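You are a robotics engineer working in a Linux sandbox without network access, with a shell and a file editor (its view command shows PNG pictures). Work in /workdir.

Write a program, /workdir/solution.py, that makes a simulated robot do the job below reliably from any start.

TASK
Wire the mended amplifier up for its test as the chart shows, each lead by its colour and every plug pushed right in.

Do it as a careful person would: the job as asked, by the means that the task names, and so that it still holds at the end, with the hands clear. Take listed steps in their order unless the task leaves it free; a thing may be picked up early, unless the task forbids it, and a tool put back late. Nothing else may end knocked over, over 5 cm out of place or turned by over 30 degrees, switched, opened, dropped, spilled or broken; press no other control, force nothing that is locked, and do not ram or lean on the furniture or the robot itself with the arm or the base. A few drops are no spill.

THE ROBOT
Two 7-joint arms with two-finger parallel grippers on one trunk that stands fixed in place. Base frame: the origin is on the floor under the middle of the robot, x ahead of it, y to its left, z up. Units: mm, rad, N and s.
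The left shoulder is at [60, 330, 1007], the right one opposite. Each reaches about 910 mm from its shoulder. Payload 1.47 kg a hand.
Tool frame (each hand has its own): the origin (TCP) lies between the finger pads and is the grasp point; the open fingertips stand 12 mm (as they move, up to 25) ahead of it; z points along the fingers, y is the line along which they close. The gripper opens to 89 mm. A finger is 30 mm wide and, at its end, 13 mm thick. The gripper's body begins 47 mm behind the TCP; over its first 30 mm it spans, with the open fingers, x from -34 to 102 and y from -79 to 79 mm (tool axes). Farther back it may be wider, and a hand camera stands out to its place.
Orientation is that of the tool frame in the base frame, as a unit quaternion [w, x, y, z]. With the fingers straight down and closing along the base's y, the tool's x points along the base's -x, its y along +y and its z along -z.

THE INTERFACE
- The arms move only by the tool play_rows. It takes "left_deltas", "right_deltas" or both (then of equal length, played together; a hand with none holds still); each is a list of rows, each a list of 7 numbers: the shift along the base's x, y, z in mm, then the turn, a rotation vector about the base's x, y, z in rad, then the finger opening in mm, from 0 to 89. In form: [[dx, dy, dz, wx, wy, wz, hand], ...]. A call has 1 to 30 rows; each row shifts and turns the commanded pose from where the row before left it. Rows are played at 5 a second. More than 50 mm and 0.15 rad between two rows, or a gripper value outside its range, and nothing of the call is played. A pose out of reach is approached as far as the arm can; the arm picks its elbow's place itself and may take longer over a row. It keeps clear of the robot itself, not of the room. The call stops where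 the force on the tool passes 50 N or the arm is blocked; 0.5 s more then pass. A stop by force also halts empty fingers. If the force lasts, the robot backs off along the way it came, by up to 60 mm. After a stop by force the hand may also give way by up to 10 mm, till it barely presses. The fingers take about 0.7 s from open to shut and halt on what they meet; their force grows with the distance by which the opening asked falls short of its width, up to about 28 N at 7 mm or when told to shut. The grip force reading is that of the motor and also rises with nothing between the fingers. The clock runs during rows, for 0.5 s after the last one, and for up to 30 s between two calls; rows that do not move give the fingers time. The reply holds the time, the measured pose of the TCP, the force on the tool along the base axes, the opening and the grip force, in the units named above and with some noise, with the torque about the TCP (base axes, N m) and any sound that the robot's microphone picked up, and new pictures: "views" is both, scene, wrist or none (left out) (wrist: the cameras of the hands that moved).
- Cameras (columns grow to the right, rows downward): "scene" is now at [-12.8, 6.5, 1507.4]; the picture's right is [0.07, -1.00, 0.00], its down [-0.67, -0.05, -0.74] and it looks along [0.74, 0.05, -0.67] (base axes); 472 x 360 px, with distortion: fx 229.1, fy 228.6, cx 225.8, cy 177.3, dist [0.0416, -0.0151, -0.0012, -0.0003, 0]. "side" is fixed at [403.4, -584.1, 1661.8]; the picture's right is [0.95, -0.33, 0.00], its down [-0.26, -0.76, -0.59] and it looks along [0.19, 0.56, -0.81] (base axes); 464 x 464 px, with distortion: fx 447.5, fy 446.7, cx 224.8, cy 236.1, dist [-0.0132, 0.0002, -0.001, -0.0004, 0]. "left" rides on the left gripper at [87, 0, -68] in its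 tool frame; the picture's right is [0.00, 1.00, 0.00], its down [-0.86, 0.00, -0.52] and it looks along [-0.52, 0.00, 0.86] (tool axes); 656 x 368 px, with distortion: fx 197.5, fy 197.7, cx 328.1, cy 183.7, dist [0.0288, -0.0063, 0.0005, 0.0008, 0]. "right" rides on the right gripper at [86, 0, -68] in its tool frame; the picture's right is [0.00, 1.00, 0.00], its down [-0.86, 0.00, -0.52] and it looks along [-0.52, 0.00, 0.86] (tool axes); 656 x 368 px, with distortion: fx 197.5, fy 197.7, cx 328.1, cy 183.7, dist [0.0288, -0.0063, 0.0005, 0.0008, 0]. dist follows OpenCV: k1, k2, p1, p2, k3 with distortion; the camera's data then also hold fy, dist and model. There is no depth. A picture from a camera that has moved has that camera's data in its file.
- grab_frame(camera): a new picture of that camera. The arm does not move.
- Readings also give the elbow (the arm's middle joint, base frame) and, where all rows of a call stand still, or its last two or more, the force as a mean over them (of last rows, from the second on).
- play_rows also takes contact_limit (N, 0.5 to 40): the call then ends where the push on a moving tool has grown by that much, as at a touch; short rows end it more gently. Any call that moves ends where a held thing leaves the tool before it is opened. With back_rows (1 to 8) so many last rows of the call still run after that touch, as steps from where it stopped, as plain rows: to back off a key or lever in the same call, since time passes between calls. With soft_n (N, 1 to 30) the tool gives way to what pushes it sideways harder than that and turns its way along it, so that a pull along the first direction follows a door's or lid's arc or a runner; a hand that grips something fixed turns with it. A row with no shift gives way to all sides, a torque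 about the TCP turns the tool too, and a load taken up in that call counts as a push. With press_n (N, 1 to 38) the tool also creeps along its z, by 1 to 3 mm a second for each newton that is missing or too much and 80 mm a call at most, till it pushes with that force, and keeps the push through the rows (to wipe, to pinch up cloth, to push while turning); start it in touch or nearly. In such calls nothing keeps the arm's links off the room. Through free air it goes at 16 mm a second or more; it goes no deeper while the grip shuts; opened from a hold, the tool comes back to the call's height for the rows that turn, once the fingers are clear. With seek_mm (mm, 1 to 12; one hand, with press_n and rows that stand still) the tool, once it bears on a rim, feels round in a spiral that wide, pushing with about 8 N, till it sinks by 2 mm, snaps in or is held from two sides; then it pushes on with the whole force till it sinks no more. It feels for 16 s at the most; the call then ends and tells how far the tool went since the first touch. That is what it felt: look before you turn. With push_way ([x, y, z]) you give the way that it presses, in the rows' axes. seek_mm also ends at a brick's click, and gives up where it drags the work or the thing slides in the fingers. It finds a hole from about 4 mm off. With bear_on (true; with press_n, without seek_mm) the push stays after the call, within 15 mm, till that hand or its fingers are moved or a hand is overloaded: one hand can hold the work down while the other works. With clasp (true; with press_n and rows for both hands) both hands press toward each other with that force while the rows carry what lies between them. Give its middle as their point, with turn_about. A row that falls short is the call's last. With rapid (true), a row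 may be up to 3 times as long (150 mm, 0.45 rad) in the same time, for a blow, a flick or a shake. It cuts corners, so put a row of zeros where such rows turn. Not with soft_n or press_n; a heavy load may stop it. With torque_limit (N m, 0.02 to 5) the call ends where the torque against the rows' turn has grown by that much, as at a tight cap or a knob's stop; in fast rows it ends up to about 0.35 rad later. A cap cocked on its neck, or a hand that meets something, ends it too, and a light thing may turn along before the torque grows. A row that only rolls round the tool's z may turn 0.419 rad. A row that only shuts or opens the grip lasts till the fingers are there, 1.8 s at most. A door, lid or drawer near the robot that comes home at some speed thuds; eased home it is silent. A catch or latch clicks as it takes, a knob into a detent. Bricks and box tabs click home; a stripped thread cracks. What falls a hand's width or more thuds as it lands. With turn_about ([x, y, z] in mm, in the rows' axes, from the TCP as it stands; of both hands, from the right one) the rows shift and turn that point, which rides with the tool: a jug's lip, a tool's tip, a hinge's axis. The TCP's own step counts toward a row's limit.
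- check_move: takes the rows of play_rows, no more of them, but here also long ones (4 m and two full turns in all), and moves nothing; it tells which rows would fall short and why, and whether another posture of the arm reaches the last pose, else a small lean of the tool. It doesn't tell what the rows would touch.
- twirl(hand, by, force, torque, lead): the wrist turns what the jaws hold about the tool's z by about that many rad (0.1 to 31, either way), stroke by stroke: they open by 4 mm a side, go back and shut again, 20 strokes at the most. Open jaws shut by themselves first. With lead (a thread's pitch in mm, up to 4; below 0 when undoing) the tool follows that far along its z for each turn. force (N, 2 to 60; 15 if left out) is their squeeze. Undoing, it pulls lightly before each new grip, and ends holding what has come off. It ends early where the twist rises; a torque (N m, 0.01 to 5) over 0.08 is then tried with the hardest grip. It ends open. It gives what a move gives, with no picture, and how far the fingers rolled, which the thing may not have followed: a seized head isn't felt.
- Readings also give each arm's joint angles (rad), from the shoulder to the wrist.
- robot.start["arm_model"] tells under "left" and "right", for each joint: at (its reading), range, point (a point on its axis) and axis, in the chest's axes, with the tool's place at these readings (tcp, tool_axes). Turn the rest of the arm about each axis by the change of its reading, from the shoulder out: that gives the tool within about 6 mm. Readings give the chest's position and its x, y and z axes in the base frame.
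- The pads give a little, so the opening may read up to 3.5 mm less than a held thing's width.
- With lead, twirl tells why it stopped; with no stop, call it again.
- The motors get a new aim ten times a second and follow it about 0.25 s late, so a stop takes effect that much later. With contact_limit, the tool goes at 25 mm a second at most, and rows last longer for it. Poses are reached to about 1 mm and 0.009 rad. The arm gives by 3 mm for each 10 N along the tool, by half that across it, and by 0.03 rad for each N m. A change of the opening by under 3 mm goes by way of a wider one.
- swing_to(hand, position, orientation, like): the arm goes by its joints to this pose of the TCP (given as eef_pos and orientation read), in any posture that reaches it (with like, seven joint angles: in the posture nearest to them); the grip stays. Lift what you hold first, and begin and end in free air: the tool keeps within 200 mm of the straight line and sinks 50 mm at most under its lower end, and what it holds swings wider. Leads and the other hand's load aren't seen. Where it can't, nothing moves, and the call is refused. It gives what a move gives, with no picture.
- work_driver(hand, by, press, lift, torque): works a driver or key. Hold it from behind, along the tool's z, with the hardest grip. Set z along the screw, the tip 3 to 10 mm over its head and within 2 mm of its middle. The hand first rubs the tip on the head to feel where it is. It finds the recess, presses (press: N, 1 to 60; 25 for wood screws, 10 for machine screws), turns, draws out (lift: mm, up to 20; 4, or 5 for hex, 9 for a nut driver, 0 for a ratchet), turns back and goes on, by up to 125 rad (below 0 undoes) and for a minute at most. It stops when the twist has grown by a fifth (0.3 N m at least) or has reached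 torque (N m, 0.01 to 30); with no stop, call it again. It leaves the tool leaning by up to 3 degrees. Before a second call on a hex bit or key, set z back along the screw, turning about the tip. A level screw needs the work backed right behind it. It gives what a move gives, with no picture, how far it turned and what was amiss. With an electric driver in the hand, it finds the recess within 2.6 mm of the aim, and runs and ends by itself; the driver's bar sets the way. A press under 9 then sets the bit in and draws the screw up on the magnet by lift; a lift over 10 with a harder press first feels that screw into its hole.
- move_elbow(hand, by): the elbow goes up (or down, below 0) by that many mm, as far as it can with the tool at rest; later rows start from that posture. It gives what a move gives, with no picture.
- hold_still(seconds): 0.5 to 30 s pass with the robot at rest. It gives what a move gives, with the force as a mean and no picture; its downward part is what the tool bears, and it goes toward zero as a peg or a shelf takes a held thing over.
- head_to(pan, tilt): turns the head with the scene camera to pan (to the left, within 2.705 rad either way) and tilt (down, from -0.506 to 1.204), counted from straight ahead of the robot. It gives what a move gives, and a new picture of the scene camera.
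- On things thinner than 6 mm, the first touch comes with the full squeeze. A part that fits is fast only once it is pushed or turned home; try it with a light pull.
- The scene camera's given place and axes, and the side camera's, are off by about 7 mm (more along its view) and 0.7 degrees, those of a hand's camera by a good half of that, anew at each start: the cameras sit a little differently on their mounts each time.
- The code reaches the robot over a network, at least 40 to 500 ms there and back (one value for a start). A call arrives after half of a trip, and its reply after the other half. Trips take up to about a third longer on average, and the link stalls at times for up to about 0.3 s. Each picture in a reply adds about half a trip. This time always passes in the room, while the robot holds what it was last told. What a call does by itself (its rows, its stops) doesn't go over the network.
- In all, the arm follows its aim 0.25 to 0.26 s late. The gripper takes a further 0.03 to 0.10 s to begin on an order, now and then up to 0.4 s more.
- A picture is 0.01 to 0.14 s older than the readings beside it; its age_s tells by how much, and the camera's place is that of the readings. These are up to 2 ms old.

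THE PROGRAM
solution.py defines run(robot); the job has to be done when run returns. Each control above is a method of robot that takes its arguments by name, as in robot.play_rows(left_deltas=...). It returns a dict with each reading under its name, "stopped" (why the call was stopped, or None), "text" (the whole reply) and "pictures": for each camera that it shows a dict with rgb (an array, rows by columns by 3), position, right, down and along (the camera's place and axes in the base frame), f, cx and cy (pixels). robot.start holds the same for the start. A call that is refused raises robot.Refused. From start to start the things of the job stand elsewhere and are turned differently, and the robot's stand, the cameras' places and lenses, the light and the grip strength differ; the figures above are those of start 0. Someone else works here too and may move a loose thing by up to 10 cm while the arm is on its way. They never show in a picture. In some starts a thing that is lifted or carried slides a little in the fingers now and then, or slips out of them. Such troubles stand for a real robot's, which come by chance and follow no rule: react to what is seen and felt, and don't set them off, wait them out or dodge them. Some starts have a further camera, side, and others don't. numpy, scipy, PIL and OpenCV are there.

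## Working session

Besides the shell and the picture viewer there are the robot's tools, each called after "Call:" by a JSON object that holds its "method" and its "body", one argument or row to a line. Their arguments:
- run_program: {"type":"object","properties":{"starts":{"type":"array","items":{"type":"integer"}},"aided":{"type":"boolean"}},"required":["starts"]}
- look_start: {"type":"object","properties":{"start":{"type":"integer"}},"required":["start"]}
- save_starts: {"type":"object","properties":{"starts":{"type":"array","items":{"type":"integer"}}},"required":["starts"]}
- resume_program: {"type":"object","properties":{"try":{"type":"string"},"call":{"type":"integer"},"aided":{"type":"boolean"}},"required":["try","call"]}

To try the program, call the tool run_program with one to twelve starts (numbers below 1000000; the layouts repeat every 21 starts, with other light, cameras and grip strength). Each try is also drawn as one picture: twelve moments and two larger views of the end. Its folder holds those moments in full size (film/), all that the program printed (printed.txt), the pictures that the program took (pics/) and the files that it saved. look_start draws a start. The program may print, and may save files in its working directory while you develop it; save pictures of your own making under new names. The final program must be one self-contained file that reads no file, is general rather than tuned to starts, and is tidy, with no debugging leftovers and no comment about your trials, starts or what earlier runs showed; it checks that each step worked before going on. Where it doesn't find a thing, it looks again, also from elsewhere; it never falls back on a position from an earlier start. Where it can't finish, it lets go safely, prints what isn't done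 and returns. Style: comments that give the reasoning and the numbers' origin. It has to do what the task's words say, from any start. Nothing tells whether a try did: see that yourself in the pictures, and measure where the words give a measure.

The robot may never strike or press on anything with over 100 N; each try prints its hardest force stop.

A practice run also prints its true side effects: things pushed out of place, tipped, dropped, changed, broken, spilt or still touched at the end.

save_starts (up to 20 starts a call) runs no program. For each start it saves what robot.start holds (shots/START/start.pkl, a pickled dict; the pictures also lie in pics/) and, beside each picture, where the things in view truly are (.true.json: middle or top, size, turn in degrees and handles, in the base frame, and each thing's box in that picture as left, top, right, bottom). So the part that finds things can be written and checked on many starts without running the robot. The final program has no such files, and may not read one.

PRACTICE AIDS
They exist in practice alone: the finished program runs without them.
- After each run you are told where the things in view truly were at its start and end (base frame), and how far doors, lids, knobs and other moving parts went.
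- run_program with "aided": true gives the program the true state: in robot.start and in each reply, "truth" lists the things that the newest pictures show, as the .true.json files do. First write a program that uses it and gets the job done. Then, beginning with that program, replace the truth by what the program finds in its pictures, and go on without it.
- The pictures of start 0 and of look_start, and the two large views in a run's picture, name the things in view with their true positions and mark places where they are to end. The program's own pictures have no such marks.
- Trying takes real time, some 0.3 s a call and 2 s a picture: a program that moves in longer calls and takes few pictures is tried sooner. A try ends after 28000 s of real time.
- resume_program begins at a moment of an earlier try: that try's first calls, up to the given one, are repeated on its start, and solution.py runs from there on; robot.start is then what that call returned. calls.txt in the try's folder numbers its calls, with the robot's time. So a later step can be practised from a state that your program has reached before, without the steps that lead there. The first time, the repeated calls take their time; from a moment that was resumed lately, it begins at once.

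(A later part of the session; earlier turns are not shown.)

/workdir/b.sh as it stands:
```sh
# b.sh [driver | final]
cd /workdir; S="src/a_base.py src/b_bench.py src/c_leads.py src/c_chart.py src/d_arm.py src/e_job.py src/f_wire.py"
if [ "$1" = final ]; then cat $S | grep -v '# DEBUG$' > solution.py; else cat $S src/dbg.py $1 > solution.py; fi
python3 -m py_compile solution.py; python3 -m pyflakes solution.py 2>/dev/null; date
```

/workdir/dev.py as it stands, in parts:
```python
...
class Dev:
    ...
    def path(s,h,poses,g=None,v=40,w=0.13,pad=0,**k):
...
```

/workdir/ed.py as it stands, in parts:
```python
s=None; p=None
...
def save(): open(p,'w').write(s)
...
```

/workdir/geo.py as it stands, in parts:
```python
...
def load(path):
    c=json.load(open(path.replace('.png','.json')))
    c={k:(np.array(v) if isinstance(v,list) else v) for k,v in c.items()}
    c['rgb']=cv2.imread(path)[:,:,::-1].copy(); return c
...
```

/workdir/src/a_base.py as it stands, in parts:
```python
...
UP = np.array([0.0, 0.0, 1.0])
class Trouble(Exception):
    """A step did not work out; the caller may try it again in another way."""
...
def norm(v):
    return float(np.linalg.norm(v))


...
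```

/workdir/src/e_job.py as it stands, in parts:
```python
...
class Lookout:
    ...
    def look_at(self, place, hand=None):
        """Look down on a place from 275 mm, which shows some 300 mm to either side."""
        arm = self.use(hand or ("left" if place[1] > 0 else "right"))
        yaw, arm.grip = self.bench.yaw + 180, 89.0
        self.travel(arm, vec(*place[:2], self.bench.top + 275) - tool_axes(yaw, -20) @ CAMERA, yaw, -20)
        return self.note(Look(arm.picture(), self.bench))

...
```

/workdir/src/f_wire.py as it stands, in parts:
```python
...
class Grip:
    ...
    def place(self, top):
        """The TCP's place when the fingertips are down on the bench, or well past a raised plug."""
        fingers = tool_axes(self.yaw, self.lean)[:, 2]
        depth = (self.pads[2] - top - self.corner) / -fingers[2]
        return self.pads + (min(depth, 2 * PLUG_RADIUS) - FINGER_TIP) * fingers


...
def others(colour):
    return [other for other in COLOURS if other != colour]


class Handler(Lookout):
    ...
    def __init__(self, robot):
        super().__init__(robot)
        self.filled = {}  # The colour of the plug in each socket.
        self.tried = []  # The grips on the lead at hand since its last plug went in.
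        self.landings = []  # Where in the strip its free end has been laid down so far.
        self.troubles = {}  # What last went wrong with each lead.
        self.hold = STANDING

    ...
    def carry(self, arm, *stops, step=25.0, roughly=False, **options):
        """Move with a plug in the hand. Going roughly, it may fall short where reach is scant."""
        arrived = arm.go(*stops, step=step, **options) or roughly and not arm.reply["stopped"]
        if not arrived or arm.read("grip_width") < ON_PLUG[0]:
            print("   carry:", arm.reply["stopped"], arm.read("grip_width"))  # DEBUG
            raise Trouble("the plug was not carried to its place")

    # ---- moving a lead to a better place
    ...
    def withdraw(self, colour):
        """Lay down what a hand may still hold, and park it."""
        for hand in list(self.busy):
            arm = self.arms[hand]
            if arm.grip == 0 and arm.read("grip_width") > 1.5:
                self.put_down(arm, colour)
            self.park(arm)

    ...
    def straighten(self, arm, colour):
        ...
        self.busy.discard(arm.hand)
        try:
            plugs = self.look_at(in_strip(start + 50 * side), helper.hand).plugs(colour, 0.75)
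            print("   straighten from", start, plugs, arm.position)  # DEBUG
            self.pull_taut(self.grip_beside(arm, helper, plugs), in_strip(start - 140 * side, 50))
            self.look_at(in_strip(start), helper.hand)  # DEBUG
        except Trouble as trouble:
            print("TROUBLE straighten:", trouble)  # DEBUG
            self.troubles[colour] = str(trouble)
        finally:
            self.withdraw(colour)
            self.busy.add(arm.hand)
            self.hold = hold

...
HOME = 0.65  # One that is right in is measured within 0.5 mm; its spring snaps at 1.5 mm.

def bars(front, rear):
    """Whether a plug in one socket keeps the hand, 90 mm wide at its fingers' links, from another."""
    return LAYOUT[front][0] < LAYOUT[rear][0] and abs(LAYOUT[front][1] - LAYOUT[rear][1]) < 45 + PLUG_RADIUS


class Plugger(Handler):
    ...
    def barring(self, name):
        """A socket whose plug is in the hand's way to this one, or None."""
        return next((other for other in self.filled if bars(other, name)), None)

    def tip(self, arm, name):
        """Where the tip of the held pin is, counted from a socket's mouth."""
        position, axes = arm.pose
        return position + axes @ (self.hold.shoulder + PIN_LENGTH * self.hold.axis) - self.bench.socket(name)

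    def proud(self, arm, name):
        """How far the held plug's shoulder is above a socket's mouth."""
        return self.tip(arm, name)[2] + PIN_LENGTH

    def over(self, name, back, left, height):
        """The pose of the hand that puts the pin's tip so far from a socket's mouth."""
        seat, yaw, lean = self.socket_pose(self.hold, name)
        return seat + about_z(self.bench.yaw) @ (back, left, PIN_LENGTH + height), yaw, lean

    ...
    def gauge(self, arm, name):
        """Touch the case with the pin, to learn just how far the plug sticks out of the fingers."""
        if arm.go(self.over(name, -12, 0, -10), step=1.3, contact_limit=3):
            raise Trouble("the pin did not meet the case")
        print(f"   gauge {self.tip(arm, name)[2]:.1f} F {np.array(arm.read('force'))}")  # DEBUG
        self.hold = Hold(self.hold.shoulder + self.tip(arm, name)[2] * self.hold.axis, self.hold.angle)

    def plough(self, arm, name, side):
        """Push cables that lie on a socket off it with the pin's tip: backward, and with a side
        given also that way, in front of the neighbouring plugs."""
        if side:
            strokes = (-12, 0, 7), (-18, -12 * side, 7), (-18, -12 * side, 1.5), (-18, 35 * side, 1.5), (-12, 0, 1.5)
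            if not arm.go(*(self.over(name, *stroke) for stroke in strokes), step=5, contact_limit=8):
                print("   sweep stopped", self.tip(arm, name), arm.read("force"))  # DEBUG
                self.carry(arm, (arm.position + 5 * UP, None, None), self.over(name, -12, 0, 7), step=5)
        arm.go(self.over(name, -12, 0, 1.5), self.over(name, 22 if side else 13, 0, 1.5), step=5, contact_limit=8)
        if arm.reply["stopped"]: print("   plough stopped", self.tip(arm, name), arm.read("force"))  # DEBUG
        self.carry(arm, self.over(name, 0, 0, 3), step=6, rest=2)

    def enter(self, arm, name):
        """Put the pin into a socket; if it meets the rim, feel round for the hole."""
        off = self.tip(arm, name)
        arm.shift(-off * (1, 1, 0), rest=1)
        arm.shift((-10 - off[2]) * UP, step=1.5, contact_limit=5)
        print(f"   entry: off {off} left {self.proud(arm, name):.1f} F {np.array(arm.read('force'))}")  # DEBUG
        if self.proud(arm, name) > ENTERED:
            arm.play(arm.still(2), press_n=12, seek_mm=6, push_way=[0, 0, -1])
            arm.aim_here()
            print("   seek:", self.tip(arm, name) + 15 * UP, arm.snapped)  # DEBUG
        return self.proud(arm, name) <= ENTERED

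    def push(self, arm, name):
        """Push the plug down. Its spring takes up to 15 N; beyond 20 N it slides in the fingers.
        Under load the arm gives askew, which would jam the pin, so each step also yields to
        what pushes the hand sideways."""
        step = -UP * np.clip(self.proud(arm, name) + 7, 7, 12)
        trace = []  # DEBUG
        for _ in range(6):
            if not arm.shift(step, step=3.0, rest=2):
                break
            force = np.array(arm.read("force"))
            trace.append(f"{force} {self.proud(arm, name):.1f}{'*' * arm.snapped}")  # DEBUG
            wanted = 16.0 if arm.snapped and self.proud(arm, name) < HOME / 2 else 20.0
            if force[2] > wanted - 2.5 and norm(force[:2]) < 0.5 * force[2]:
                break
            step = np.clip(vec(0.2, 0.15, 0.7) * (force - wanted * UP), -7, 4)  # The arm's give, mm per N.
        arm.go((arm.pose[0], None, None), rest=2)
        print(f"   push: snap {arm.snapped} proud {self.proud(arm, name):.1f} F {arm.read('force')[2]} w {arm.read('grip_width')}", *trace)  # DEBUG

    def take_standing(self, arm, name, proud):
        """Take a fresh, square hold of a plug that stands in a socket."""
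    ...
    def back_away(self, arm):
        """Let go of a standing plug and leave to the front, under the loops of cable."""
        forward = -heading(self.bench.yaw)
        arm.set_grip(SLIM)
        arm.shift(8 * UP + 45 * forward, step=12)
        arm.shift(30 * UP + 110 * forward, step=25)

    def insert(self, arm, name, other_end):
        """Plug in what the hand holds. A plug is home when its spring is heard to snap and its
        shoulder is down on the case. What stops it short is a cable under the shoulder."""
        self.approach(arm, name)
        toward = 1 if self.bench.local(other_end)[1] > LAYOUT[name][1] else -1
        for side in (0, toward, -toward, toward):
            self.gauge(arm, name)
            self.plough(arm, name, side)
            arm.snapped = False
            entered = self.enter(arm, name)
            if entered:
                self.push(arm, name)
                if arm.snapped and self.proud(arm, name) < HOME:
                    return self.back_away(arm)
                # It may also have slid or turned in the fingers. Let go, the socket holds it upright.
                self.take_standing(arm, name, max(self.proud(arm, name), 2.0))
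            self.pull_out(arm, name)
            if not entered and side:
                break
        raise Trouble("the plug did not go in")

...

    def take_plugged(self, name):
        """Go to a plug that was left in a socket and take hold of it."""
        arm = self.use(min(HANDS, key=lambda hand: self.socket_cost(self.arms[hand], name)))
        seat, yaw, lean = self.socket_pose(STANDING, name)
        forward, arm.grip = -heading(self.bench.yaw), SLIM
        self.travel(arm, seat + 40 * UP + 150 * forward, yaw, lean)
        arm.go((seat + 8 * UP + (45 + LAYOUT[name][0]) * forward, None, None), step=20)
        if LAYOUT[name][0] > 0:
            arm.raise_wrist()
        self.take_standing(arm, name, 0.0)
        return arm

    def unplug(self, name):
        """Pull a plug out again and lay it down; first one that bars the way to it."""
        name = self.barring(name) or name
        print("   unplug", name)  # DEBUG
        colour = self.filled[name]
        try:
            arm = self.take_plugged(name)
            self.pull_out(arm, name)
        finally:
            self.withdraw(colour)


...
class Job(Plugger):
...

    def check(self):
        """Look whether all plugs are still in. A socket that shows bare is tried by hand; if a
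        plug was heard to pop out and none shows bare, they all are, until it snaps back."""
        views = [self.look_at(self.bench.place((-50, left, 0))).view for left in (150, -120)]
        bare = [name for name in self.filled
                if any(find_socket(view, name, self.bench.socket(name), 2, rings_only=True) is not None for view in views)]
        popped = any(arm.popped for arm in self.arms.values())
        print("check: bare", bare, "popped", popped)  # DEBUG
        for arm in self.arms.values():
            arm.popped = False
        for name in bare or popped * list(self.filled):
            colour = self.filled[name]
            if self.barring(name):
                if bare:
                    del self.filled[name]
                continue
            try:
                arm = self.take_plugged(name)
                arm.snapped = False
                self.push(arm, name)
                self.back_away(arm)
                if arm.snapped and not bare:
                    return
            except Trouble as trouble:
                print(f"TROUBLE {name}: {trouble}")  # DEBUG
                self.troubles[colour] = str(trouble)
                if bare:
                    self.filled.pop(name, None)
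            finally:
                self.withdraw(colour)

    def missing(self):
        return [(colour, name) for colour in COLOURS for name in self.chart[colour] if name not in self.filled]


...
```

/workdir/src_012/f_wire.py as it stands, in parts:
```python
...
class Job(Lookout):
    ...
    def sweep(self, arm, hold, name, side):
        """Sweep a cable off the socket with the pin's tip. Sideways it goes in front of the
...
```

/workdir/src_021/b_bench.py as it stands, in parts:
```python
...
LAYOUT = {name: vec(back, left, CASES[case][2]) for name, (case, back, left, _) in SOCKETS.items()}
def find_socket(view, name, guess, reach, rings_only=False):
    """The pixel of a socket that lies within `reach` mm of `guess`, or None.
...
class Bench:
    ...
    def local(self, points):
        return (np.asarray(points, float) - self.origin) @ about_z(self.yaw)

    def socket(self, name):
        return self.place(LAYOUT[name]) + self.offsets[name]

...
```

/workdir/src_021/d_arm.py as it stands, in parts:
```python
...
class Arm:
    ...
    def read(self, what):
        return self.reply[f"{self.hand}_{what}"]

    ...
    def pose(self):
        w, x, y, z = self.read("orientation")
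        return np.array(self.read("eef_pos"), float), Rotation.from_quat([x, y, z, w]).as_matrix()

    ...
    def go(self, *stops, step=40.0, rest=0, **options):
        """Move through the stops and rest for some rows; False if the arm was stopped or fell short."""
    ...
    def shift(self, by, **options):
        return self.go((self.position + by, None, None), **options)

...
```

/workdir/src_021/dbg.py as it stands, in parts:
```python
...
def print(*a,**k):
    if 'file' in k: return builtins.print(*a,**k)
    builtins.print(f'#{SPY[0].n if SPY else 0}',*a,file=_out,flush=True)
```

Call:
{"method": "resume_program", "body": {
  "try": "029_start59",
  "call": 48
}}

```text
start 59: the program ran to its end; ended at 204 s after 38 calls; force stops 0; side effects: none; picture: runs/035_start59/film.png
truly, at the start (base frame, mm): red test lead middle [575.0, -118.0, 745.0]; red plug middle [593.0, -20.0, 748.0], turned -178.0 degrees; red plug middle [541.0, -22.0, 748.0], turned -178.0 degrees; black test lead middle [707.0, -446.0, 745.0]; black plug middle [609.0, -394.0, 748.0], turned -105.0 degrees; black plug middle [596.0, -444.0, 748.0], turned -105.0 degrees; yellow test lead middle [509.0, -258.0, 743.0]; yellow plug middle [585.0, -178.0, 748.0], turned 150.0 degrees; yellow plug middle [539.0, -152.0, 748.0], turned 151.0 degrees; green test lead middle [768.0, 334.0, 745.0]; green plug middle [661.0, 359.0, 748.0], turned -90.0 degrees; green plug middle [661.0, 307.0, 748.0], turned -90.0 degrees; blue test lead middle [612.0, 245.0, 745.0]; blue plug middle [567.0, 145.0, 748.0], turned -13.0 degrees; blue plug middle [618.0, 133.0, 748.0], turned -13.0 degrees; white test lead middle [790.0, 507.0, 745.0]
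truly, at the end (base frame, mm): red test lead middle [694.0, -4.0, 797.0]; red plug middle [563.0, -79.0, 749.0], turned 138.0 degrees; red plug middle [715.0, 55.0, 790.0], turned -90.0 degrees; black test lead middle [707.0, -446.0, 745.0]; black plug middle [609.0, -394.0, 748.0], turned -105.0 degrees; black plug middle [596.0, -444.0, 748.0], turned -105.0 degrees; yellow test lead middle [510.0, -259.0, 743.0]; yellow plug middle [584.0, -177.0, 748.0], turned 151.0 degrees; yellow plug middle [553.0, -163.0, 748.0], turned 137.0 degrees; green test lead middle [768.0, 334.0, 745.0]; blue test lead middle [612.0, 245.0, 745.0]; blue plug middle [567.0, 145.0, 748.0], turned -13.0 degrees; white test lead middle [790.0, 507.0, 745.0]; white plug middle [681.0, 525.0, 748.0], turned -86.0 degrees; white plug middle [685.0, 473.0, 748.0], turned -86.0 degrees; purple test lead middle [771.0, -352.0, 745.0]
```

```bash
cd /workdir && cat runs/035_start59/notes.txt | cut -c1-150
```

```text
#7    push: snap False proud 2.0 F -1.7 w 11.5 [-8.4  3.7 12.7] 2.4 [-8.6  4.  18.8] 2.1 [-3.7  3.8 17.8] 2.0
#8 1 0.9 [3.4, -0.6, -4.2]  
#9 1 1.6 [4.0, -0.9, -5.5]  
#10 1 2.4 [3.0, -0.6, -5.5]  
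#11 1 3.4 [3.8, -0.3, -8.1]  
#12 1 3.6 [1.9, -0.5, -8.0]  
#13 1 9.2 [-2.4, 0.1, -0.9]  
#14 -1 9.1 [0.7, -0.5, 0.6]  
#15 -1 7.6 [0.6, 0.5, 2.3]  
#16 -1 6.5 [-0.5, 0.5, 3.4]  
#17 -1 6.3 [-0.7, 1.2, 4.8]  
#18 -1 6.1 [-0.4, 1.4, 5.0]  
#19 -1 5.3 [-2.4, 1.1, 6.9]  
#20 -1 5.3 [-1.3, 1.6, 6.5]  
#21 -1 5.3 [0.7, 0.4, 6.9]  
#22 -1 4.6 [-3.0, 1.1, 7.7]  
#23 -1 4.1 [-4.6, 2.5, 9.8]  
#24 -1 1.7 [-3.0, 2.2, 7.8]  
#25 -1 1.2 [-3.5, 1.2, 7.7]  
#26 -1 0.5 [-3.5, 1.9, 7.4]  
#27 -1 0.0 [-2.8, 2.1, 9.0]  
#28 -1 0.0 [-4.8, 1.6, 9.7]  
#29 -1 -0.1 [-5.8, 2.6, 11.4]  
#30 -1 -0.1 [-6.4, 2.3, 13.5]  
#31 -1 -0.1 [-6.7, 3.4, 14.0]  
#32 -1 -0.2 [-8.9, 3.9, 15.4]  
#33 -1 -0.3 [-8.1, 2.0, 19.6]  
#34 -1 -0.5 [-8.0, 3.4, 18.4]  
#35 -1 -0.7 [-10.3, 1.6, 22.3]  
#38 real time 53
```

```bash
cd /workdir && grep -c heard runs/035_start59/calls.log; sed -n 1,8p runs/035_start59/calls.log | cut -c1-150; python3 - <<'EOF'
import pickle
L=pickle.load(open('runs/035_start59/log.pkl','rb')); print([l for l in L[0][2]['text'].split('\n') if not l.startswith(('left','right','chest'))])
EOF
grep -E "^#(3[0-9]|[4-9][0-9]|1[0-4][0-9]) " runs/029_start59/notes.txt | cut -c1-170 | head -40; grep -h -o "heard[^']*" runs/029_*/calls.log | sort | uniq -c
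```

```text
0
#1 play_ t=153.6 l n=2 p=[694.2 54.3 808. ] F=[ 0.3 -0.5 -0.6] w=17.6 q=[ 0.8 0.8 -0.2 1.9 -2.4 1. 3. ]
#2 play_ t=155.0 l n=3 p=[697.5 53.8 810.2] F=[-0.6 0.6 0.4] w=17.6 q=[ 0.8 0.8 -0.2 1.8 -2.4 0.8 2.9]
#3 play_ t=156.4 l n=2 p=[697.5 54.3 810.4] F=[-0.4 1.9 0.6] w=11.5 q=[ 0.8 0.8 -0.2 1.8 -2.4 0.8 2.9]
#4 play_ t=158.4 l n=6 p=[697.2 54.3 810.1] F=[-8.4 3.7 12.7] w=11.5 q=[ 0.8 0.8 -0.2 1.8 -2.4 0.8 2.9]
#5 play_ t=160.0 l n=4 p=[697.4 54.1 809.7] F=[-8.6 4. 18.8] w=11.5 q=[ 0.8 0.8 -0.2 1.8 -2.4 0.8 2.9]
#6 play_ t=161.4 l n=3 p=[697.2 54.2 809.5] F=[-3.7 3.8 17.8] w=11.5 q=[ 0.8 0.8 -0.2 1.8 -2.4 0.9 2.9]
#7 play_ t=163.6 l n=3 p=[697.5 54.4 809.8] F=[ 1.4 0.1 -1.7] w=11.5 q=[ 0.8 0.8 -0.2 1.8 -2.4 0.8 2.9]
#8 play_ t=164.8 l n=2 p=[697.5 54.7 810.7] F=[ 3.4 -0.6 -4.2] w=11.5 q=[ 0.8 0.8 -0.2 1.8 -2.4 0.8 2.9]
['time_s: 152.2', 'head pan, tilt: [0.042, 0.878]']
#30    take: past 5.3 width 11.7 shoulder [-20.2   0.   24.5] angle 8.0
#30    far share 0.31
#30    trail at [-143. -105.    0.]
#39    gauge -0.1 F [0.1 1.  0.7]
#43    entry: off [0.6 0.6 2.7] left 13.1 F [-1.   0.6 -0.1]
#44    seek: [0.  0.9 4. ] False
#48    push: snap False proud 1.8 F 2.7 w 11.7 [-6.8  3.3 13.2] 2.4 [-6.7  2.9 17.3] 1.7 [-4.1  1.2 17.8] 1.8
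#54    gauge 0.4 F [-0.5  0.1  1. ]
#59    entry: off [-1.2  0.3  2.9] left 14.0 F [-0.8  0.8  0.4]
#60    seek: [-0.3  1.   3.8] False
#64    push: snap False proud 2.2 F -0.4 w 11.8 [-8.7  3.3 14.7] 2.6 [-8.6  3.1 18.2] 2.3 [-5.1  2.8 17.9] 2.0
#70    gauge 0.9 F [ 0.2 -0.7  0.2]
#75    entry: off [-0.1 -0.1  2.5] left 13.9 F [-0.8  0.8  1.1]
#76    seek: [-0.2  1.2  3.6] False
#79    push: snap False proud 2.2 F -0.1 w 11.4 [-6.7  2.8 12.5] 2.3 [-8.5  5.  20.2] 1.8
#85    gauge 1.0 F [0.6 0.3 0.7]
#90    entry: off [-1.2  0.4  2.6] left 12.3 F [0.8 0.4 0.6]
#91    seek: [0.8 1.3 2.1] False
#95    push: snap False proud 2.2 F -0.7 w 11.6 [-6.9  3.4 14. ] 2.1 [-8.7  3.6 17.7] 2.0 [-6.1  3.5 18.2] 1.9
#100 TROUBLE red lead: the plug did not go in
#101    put down 30 [-71.3  31.2 130. ] -172
#110 red look [-94.2  27.9] [(614,-50,747.6 y-106 d0 s0.97), (592,36,747.6 y-175 d0 s0.83)]
#110    left takes (592,36,747.6 y-175 d0 s0.83) cost 38 style (8.0, 20.0) yaw -175
#114    measured (589,35,756.7 y-174 d30 s0.96) low -1.9
#114    now cost 12 style (8.0, 20.0) yaw -174
#117    take: past 11.5 width 11.4 shoulder [-18.    0.   21.2] angle 29.7
#117    far share 0.12
#117    trail at [-143. -105.    0.]
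#126    gauge 0.5 F [-0.1  1.1  0.4]
#130    entry: off [ 0.4 -0.6  4.1] left 13.9 F [-0.8  0.6  0.6]
#131    seek: [-0.7  1.1  4.1] False
#134    push: snap True proud 0.1 F 0.7 w 11.4 [-5.2  3.1 10.5] 0.2* [-5.   2.8 13.8] 0.1*
#137    DONE amplifier V+
#141 red look [-108.  -70.] [(575,-27,747.6 y-132 d0 s0.97)]
#141    left takes (575,-27,747.6 y-132 d0 s0.97) cost -48 style (8.0, 20.0) yaw -132
#147    measured (576,-26,750.2 y-131 d4 s0.92) low 1.5
#147    now cost -48 style (8.0, 20.0) yaw -131
     10 heard: pop
    178 heard: snap
```

```bash
cd /workdir && cat > tries.py <<'EOF'
import sys,glob,re,collections
# success by attempt number within insert()
for pat in sys.argv[1:]:
    C=collections.Counter(); per=collections.Counter(); calls=[]
    for d in sorted(glob.glob(f'runs/{pat}_*')):
        if d.endswith('022_start50'): continue
        k=0; first=True; n=0
        for line in open(d+'/notes.txt'):
            n=int(re.match(r'#(\d+)',line)[1]) if line[0]=='#' else n
            if ' gauge ' in line: k+=1; C[first,k,'try']+=1
            elif 'DONE' in line:
                C[first,k,'ok']+=1
                if k>1 or not first: per[line.split('DONE')[1].strip()]+=1
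                k=0; first=True
            elif 'TROUBLE' in line and k: k=0; first=False
        calls.append(n)
    print(pat,calls)
    for first in (True,False): print('  first round' if first else '  later rounds',[f"{C[first,k,'ok']}/{C[first,k,'try']}" for k in range(1,8) if C[first,k,'try']])
    print('  ',dict(per))
EOF
python3 tries.py 021 022 029
```

```text
021 [435, 472, 468, 463, 435, 480, 445, 914]
  first round ['105/114', '5/8', '2/3', '1/1']
  later rounds ['1/2', '0/1']
   {'meter COM': 1, 'amplifier V+': 2, 'amplifier IN': 1, 'supply 0 V': 1, 'amplifier COM': 1, 'supply +12 V': 1, 'amplifier GND': 1, 'generator COM': 1}
022 [467, 444, 469, 471, 606, 468, 460, 490, 450, 473, 468]
  first round ['143/154', '8/11', '1/3', '1/2']
  later rounds ['1/1']
   {'amplifier V+': 2, 'supply 0 V': 2, 'meter A': 2, 'amplifier GND': 1, 'meter COM': 2, 'generator OUT': 1, 'amplifier IN': 1}
029 [1253, 461, 501, 487, 686, 452, 529, 850, 534, 548, 474, 572]
  first round ['145/168', '14/23', '3/9', '0/6']
  later rounds ['3/15', '1/12', '0/11', '2/11']
   {'amplifier IN': 3, 'generator COM': 1, 'supply 0 V': 5, 'meter A': 1, 'meter COM': 2, 'amplifier GND': 2, 'amplifier V+': 2, 'supply +12 V': 4, 'speaker -': 1, 'amplifier SPK+': 1, 'speaker +': 1}
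```

```bash
cd /workdir && cp -r src src_029 && cat ed.py && python3 - <<'EOF'
from ed import *
import re
p='src/f_wire.py'; s=open(p).read()
def rep(a,b):
    global s
    assert s.count(a)==1,(s.count(a),a); s=s.replace(a,b)
def between(a,b,new):
    global s
    i=s.index(a); j=s.index(b,i); s=s[:i]+new+s[j:]

rep('''def bars(front, rear):''','''def sweeps(toward):
    """Paths of the pin's tip that clear a socket of cables, one for each try, as (back, left, height)
    from its mouth. A loop springs back unless it is pushed the way that it leans, so they take
    turns: backward, forward off the case's edge, and to either side in front of the neighbours."""
    def backward(reach):
        return [(-12, 0, 1.5), (reach, 0, 1.5), (0, 0, 1.5)]

    def forward(reach):
        return [(-12, 0, 20), (12, 0, 20), (12, 0, 1.5), (-reach, 0, 1.5), (-reach, 0, 10)]

    def aside(side):
        return [(-12, 0, 7), (-18, -12 * side, 7), (-18, -12 * side, 1.5), (-18, 35 * side, 1.5)] + backward(22)

    return backward(13), forward(45), aside(toward), forward(75), aside(-toward)


def bars(front, rear):''')
between('    def plough(self','    def enter(self','''    def sweep(self, arm, name, path):
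        """Draw the pin along a path. It is then lifted, so that it holds no cable over the socket."""
        arm.go(*(self.over(name, *point) for point in path), step=5, contact_limit=5)
        if arm.reply["stopped"]: print("   sweep stopped", self.tip(arm, name), arm.read("force"))  # DEBUG
        lifted = arm.position + max(0, 10 - self.tip(arm, name)[2]) * UP
        self.carry(arm, (lifted, None, None), self.over(name, 0, 0, 10), self.over(name, 0, 0, 5), step=6, rest=2)

''')
rep('''        arm.go((arm.pose[0], None, None), rest=2)
        print(f"   push''','''        # A third of the load stays on; with none, the arm's friction may leave it pulling the plug up.
        arm.shift(0.7 * (arm.pose[0] - arm.position), rest=2)
        print(f"   push''')
between('''        toward = 1 if self.bench.local(other_end)''','''    def take_plugged(self''','''        for path in sweeps(1 if self.bench.local(other_end)[1] > LAYOUT[name][1] else -1):
            self.gauge(arm, name)
            self.sweep(arm, name, path)
            arm.snapped = False
            if self.enter(arm, name):
                self.push(arm, name)
                if arm.snapped and self.proud(arm, name) < HOME:
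                    return self.back_away(arm)
                # It may also have slid or turned in the fingers. Let go, the socket holds it upright.
                self.take_standing(arm, name, max(self.proud(arm, name), 2.0))
            self.pull_out(arm, name)
        raise Trouble("the plug did not go in")

    def pull_out(self, arm, name):
        self.filled.pop(name, None)
        self.doubted.update(other for other in self.filled if norm(LAYOUT[other] - LAYOUT[name]) < 65)
        popped = arm.popped  # This pop is meant, and no sign of harm to another plug.
        self.carry(arm, (arm.position + (12 - self.tip(arm, name)[2]) * UP, None, None), step=3)
        arm.popped = popped
        self.carry(arm, self.over(name, -12, 0, 10), step=6)

''')
rep('''    def unplug(self, name):''','''    def press_again(self, name):
        """Push a plug that was left in a socket until it sinks no more. The fingers have 5 mm to go."""
        arm = self.take_plugged(name)
        for _ in range(3):
            before = self.proud(arm, name)
            self.push(arm, name)
            print("   pressed again", name, round(before - self.proud(arm, name), 1))  # DEBUG
            if before - self.proud(arm, name) < 3:
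                break
            self.take_standing(arm, name, 0.0)
        self.back_away(arm)

    def unplug(self, name):''')
rep('''        self.tried = []  #''','''        self.doubted = set()  # The sockets whose plugs may have been lifted a little since they went in.
        self.tried = []  #''')
rep('''                self.troubles[colour] = str(trouble)
                if isinstance(trouble, Lost):''','''                self.troubles[colour] = str(trouble)
                if isinstance(trouble, Caught):
                    self.doubted.update(self.filled)
                if isinstance(trouble, Lost):''') if 0 else None
rep('''            print("   carry:", arm.reply["stopped"], arm.read("grip_width"))  # DEBUG
''','''            print("   carry:", arm.reply["stopped"], arm.read("grip_width"))  # DEBUG
            self.doubted.update(self.filled)  # Its lead may have been caught in the others.
''')
between('    def check(self):','    def missing(self)','''    def check(self):
        """Look whether all plugs are still in, and try those in doubt by hand: where a socket
        shows bare, where a plug may have been brushed, and all if one was heard to pop out."""
        views = [self.look_at(self.bench.place((-50, left, 0))).view for left in (150, -120)]
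        bare = {name for name in self.filled for view in views
                if find_socket(view, name, self.bench.socket(name), 2, rings_only=True) is not None}
        popped = any(arm.popped for arm in self.arms.values())
        print("check: bare", sorted(bare), "popped", popped, "doubted", len(self.doubted))  # DEBUG
        doubted, self.doubted = bare | self.doubted, set()
        for arm in self.arms.values():
            arm.popped = False
        for name, colour in list(self.filled.items()):
            if (popped or name in doubted) and not self.barring(name):
                try:
                    self.press_again(name)
                    continue
                except Trouble as trouble:
                    print(f"TROUBLE {name}: {trouble}")  # DEBUG
                    self.troubles[colour] = str(trouble)
                finally:
                    self.withdraw(colour)
            if name in bare:
                self.filled.pop(name, None)

''')
open(p,'w').write(s)
EOF
bash b.sh; python3 mock.py 1 0.1 | tail -5; tail -3 notes.txt
```

```text
s=None; p=None
def load(f):
    global s,p; p='src/'+f; s=open(p).read()
def save(): open(p,'w').write(s)
def rep(a,b,cnt=1):
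    global s
    assert s.count(a)>=1,a
    s=s.replace(a,b,cnt)
def between(a,b,new):
    global s
    i=s.index(a); j=s.index(b,i) if b else len(s); s=s[:i]+new+s[j:]
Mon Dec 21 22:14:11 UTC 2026
#485    pressed again amplifier SPK- 1.0
#496    pressed again speaker - 1.0
#501 All seven leads are plugged in as the chart shows.
#501 real time 8
calls 453 time 8
```

```bash
cd /workdir && cat runs/02[129]_*/notes.txt | grep -o "push: snap True proud [-0-9.]*" | awk '{printf "%.1f\n",$5}' | sort -n | uniq -c | awk '{printf "%s:%s ",$2,$1}'; echo; grep -B3 -E "snap True proud -([1-9]|0\.[7-9])" runs/02[129]_*/notes.txt | grep -E "gauge|push" | cut -c6-190 | head -24
```

```text
-7.8:1 -2.3:1 -1.6:1 -0.7:1 -0.6:1 -0.5:1 -0.4:5 -0.3:24 -0.2:33 -0.1:94 -0.0:55 0.0:56 0.1:88 0.2:53 0.3:39 0.4:12 0.5:4 0.6:1 0.8:1 0.9:2 1.0:2 1.1:1 1.2:1 1.3:1 1.4:2 1.5:1 1.6:1 1.7:1 2.0:1 2.1:1 2.2:2 2.4:1 3.2:1 3.4:1 3.7:1 
021_start12/notes.txt-#415    push: snap False proud 1.9 F 2.0 w 11.6 [-9.5  5.9 14.6] 2.4 [-5.2  4.  16.6] 2.2 [-3.6  2.9 18.1] 2.1
021_start12/notes.txt-#421    gauge 2.6 F [-0.1 -0.3  1.3]
021_start12/notes.txt:#430    push: snap True proud -2.3 F 0.1 w 11.6 [-3.6  3.2  7.7] -1.4* [-8.2  6.3 14.6] -2.3* [-4.1  3.4 13.7] -2.3*
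022_start43/notes.txt-#174    gauge 2.9 F [-0.7 -1.2  1.3]
022_start43/notes.txt:#182    push: snap True proud -1.6 F 2.2 w 11.7 [1.4 1.6 6.3] 4.1 [-1.9 -2.   9.3] -1.6* [-4.1 -1.3 13.9] -1.6*
022_start48/notes.txt-#410    gauge -1.5 F [ 0.4  0.4 -0.1]
022_start48/notes.txt:#418    push: snap True proud -0.7 F 0.9 w 11.6 [-3.8  2.7 11.6] 1.0* [-5.3  3.8 16.3] -0.7*
029_start60/notes.txt-#187    gauge 1.6 F [ 0.1 -0.4  1.5]
029_start60/notes.txt:#199    push: snap True proud -7.8 F -0.4 w 0.1 [-4.6 -0.2  1.7] -3.7* [-6.4 -0.4  5.9] -7.9* [-9.8 -2.9 15.1] -7.8* [-7.  -2.8 14.2] -7.9* [-1.8  1.3 12.3] -7.9* 
```

```bash
cd /workdir && grep -E "^#(1[5-9][0-9]|20[0-2]) " runs/029_start60/notes.txt | cut -c1-150; grep -E "^#(18[2-9]|19[0-9]|20[0-1]) " runs/029_start60/calls.log | sed 's/ q=\[[^]]*\]//' | cut -c1-210
```

```text
#150    push: snap True proud 0.2 F 0.8 w 11.2 [-5.  -0.2 11.2] 0.2* [-5.9 -2.8 15.9] 0.1*
#153    DONE meter A
#157 black look [-108.9 -378.6] [(563,-369,747.6 y-171 d0 s0.91), (554,-318,747.6 y-170 d0 s0.86)]
#157    right takes (554,-318,747.6 y-170 d0 s0.86) cost 137 style (8.0, 20.0) yaw -170
#161    measured (554,-318,747.6 y-170 d0 s0.82) low 0.0
#161    now cost 148 style (8.0, 20.0) yaw -170
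#163    take: past 2.3 width 22.0 shoulder [-19.5  -0.   27.5] angle 7.9
#165 TROUBLE black lead: the fingers did not close on one plug
#169 black look [-107.6 -378. ] [(556,-318,747.6 y-170 d0 s0.79), (565,-369,747.6 y-170 d0 s0.79)]
#171 black look [  -0. -420.] [(563,-370,747.6 y-170 d0 s0.91), (553,-319,747.6 y-170 d0 s0.78)]
#171    right takes (563,-370,747.6 y-170 d0 s0.91) cost 244 style (8.0, 20.0) yaw -170
#175    measured (563,-370,747.6 y-170 d0 s0.84) low 0.0
#175    now cost 260 style (8.0, 20.0) yaw -170
#178    take: past 4.0 width 11.6 shoulder [-21.1  -0.   26. ] angle 8.1
#178    far share 0.41
#178    trail at [-143.  185.    0.]
#187    gauge 1.6 F [ 0.1 -0.4  1.5]
#191    entry: off [0.2 0.3 3.2] left 13.3 F [ 2.1  2.4 -0.2]
#192    seek: [-5.6 -0.7 -0.9] True
#199    push: snap True proud -7.8 F -0.4 w 0.1 [-4.6 -0.2  1.7] -3.7* [-6.4 -0.4  5.9] -7.9* [-9.8 -2.9 15.1] -7.8* [-7.  -2.8 14.2] -7.9* [-1.8  1.3
#202    DONE amplifier GND
#182 play_ t=438.2 r n=8 p=[480.2 102.3 981.1] F=[-0.8 -0.3 -1.1] w=11.6
#183 play_ t=441.0 r n=10 p=[521.8 -66.7 867.4] F=[ 0.2 0.4 -0.4] w=11.6
#184 play_ t=442.6 r n=5 p=[597.9 23.9 867.7] F=[ 0.4 -0.4 -0.5] w=11.6
#185 play_ t=443.9 r n=2 p=[598.8 23. 830. ] F=[-0.6 0.1 -0.4] w=11.6
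#186 play_ t=446.4 r n=9 p=[680.5 23.3 831.4] F=[ 1.2 0.5 -0.6] w=11.6
#187 play_ cont=3 t=448.6 r n=14 p=[681.3 23.7 825.2] F=[ 0.1 -0.4 1.5] w=11.6 >> ["stopped in row 8 (right hand): contact's line, as far along as t"]
#188 play_ cont=8 t=450.5 r n=6 p=[705.1 23.1 826.5] F=[-0.1 -0.9 -1. ] w=11.6
#189 play_ t=452.2 r n=5 p=[692.8 24. 828.4] F=[ 0.4 0.1 -0.7] w=11.6
#190 play_ t=453.3 r n=2 p=[692.7 23.1 828.4] F=[-0.6 -0.9 0.6] w=11.6
#191 play_ cont=5 t=455.6 r n=9 p=[693.7 24.1 823.3] F=[ 2.1 2.4 -0.2] w=11.6 >> ["stopped in row 8 (right hand): contact's line, as far along as t"]
#192 play_ pres=12 seek=6 push=[0, 0, -1] t=467.1 r n=2 p=[685.8 23.4 808.6] F=[-2.4 -0.2 -0.5] w=0.1 >> ['the right tool went since the first touch: [-7.6, -0.8, -10.7]', 'heard: snap', 'stopped in row 2 (righ
#193 play_ t=468.8 r n=5 p=[686.4 24.4 805.6] F=[-4.6 -0.2 1.7] w=0.1
#194 play_ t=470.4 r n=5 p=[686. 24.4 801.3] F=[-6.4 -0.4 5.9] w=0.1
#195 play_ t=472.1 r n=5 p=[686.1 24.5 801. ] F=[-9.8 -2.9 15.1] w=0.1
#196 play_ t=473.4 r n=3 p=[686. 24.5 800.9] F=[-7. -2.8 14.2] w=0.1
#197 play_ t=474.7 r n=3 p=[686. 24.4 800.8] F=[-1.8 1.3 12.3] w=0.1
#198 play_ t=475.9 r n=3 p=[685.9 24.1 800.6] F=[-3.6 -2.5 16.6] w=0.1
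#199 play_ t=477.2 r n=3 p=[686.1 24.3 801.6] F=[-4.3 -0.9 -0.4] w=0.1
#200 play_ t=479.4 r n=2 p=[685.5 23.9 801.6] F=[-0.1 0.1 0.8] w=18.0
#201 play_ t=480.9 r n=4 p=[642.5 23.3 811. ] F=[ 0.3 -0.3 0.3] w=18.0
```

```bash
cd /workdir && python3 - <<'EOF'
import ed
ed.load('f_wire.py')
ed.rep("if arm.snapped and self.proud(arm, name) < HOME:\n","if arm.snapped and abs(self.proud(arm, name)) < HOME:\n")
ed.save()
EOF
bash b.sh; python3 mock.py 2 0.2 | tail -2
```

```text
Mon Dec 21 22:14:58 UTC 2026
#860 real time 15
calls 776 time 15
```

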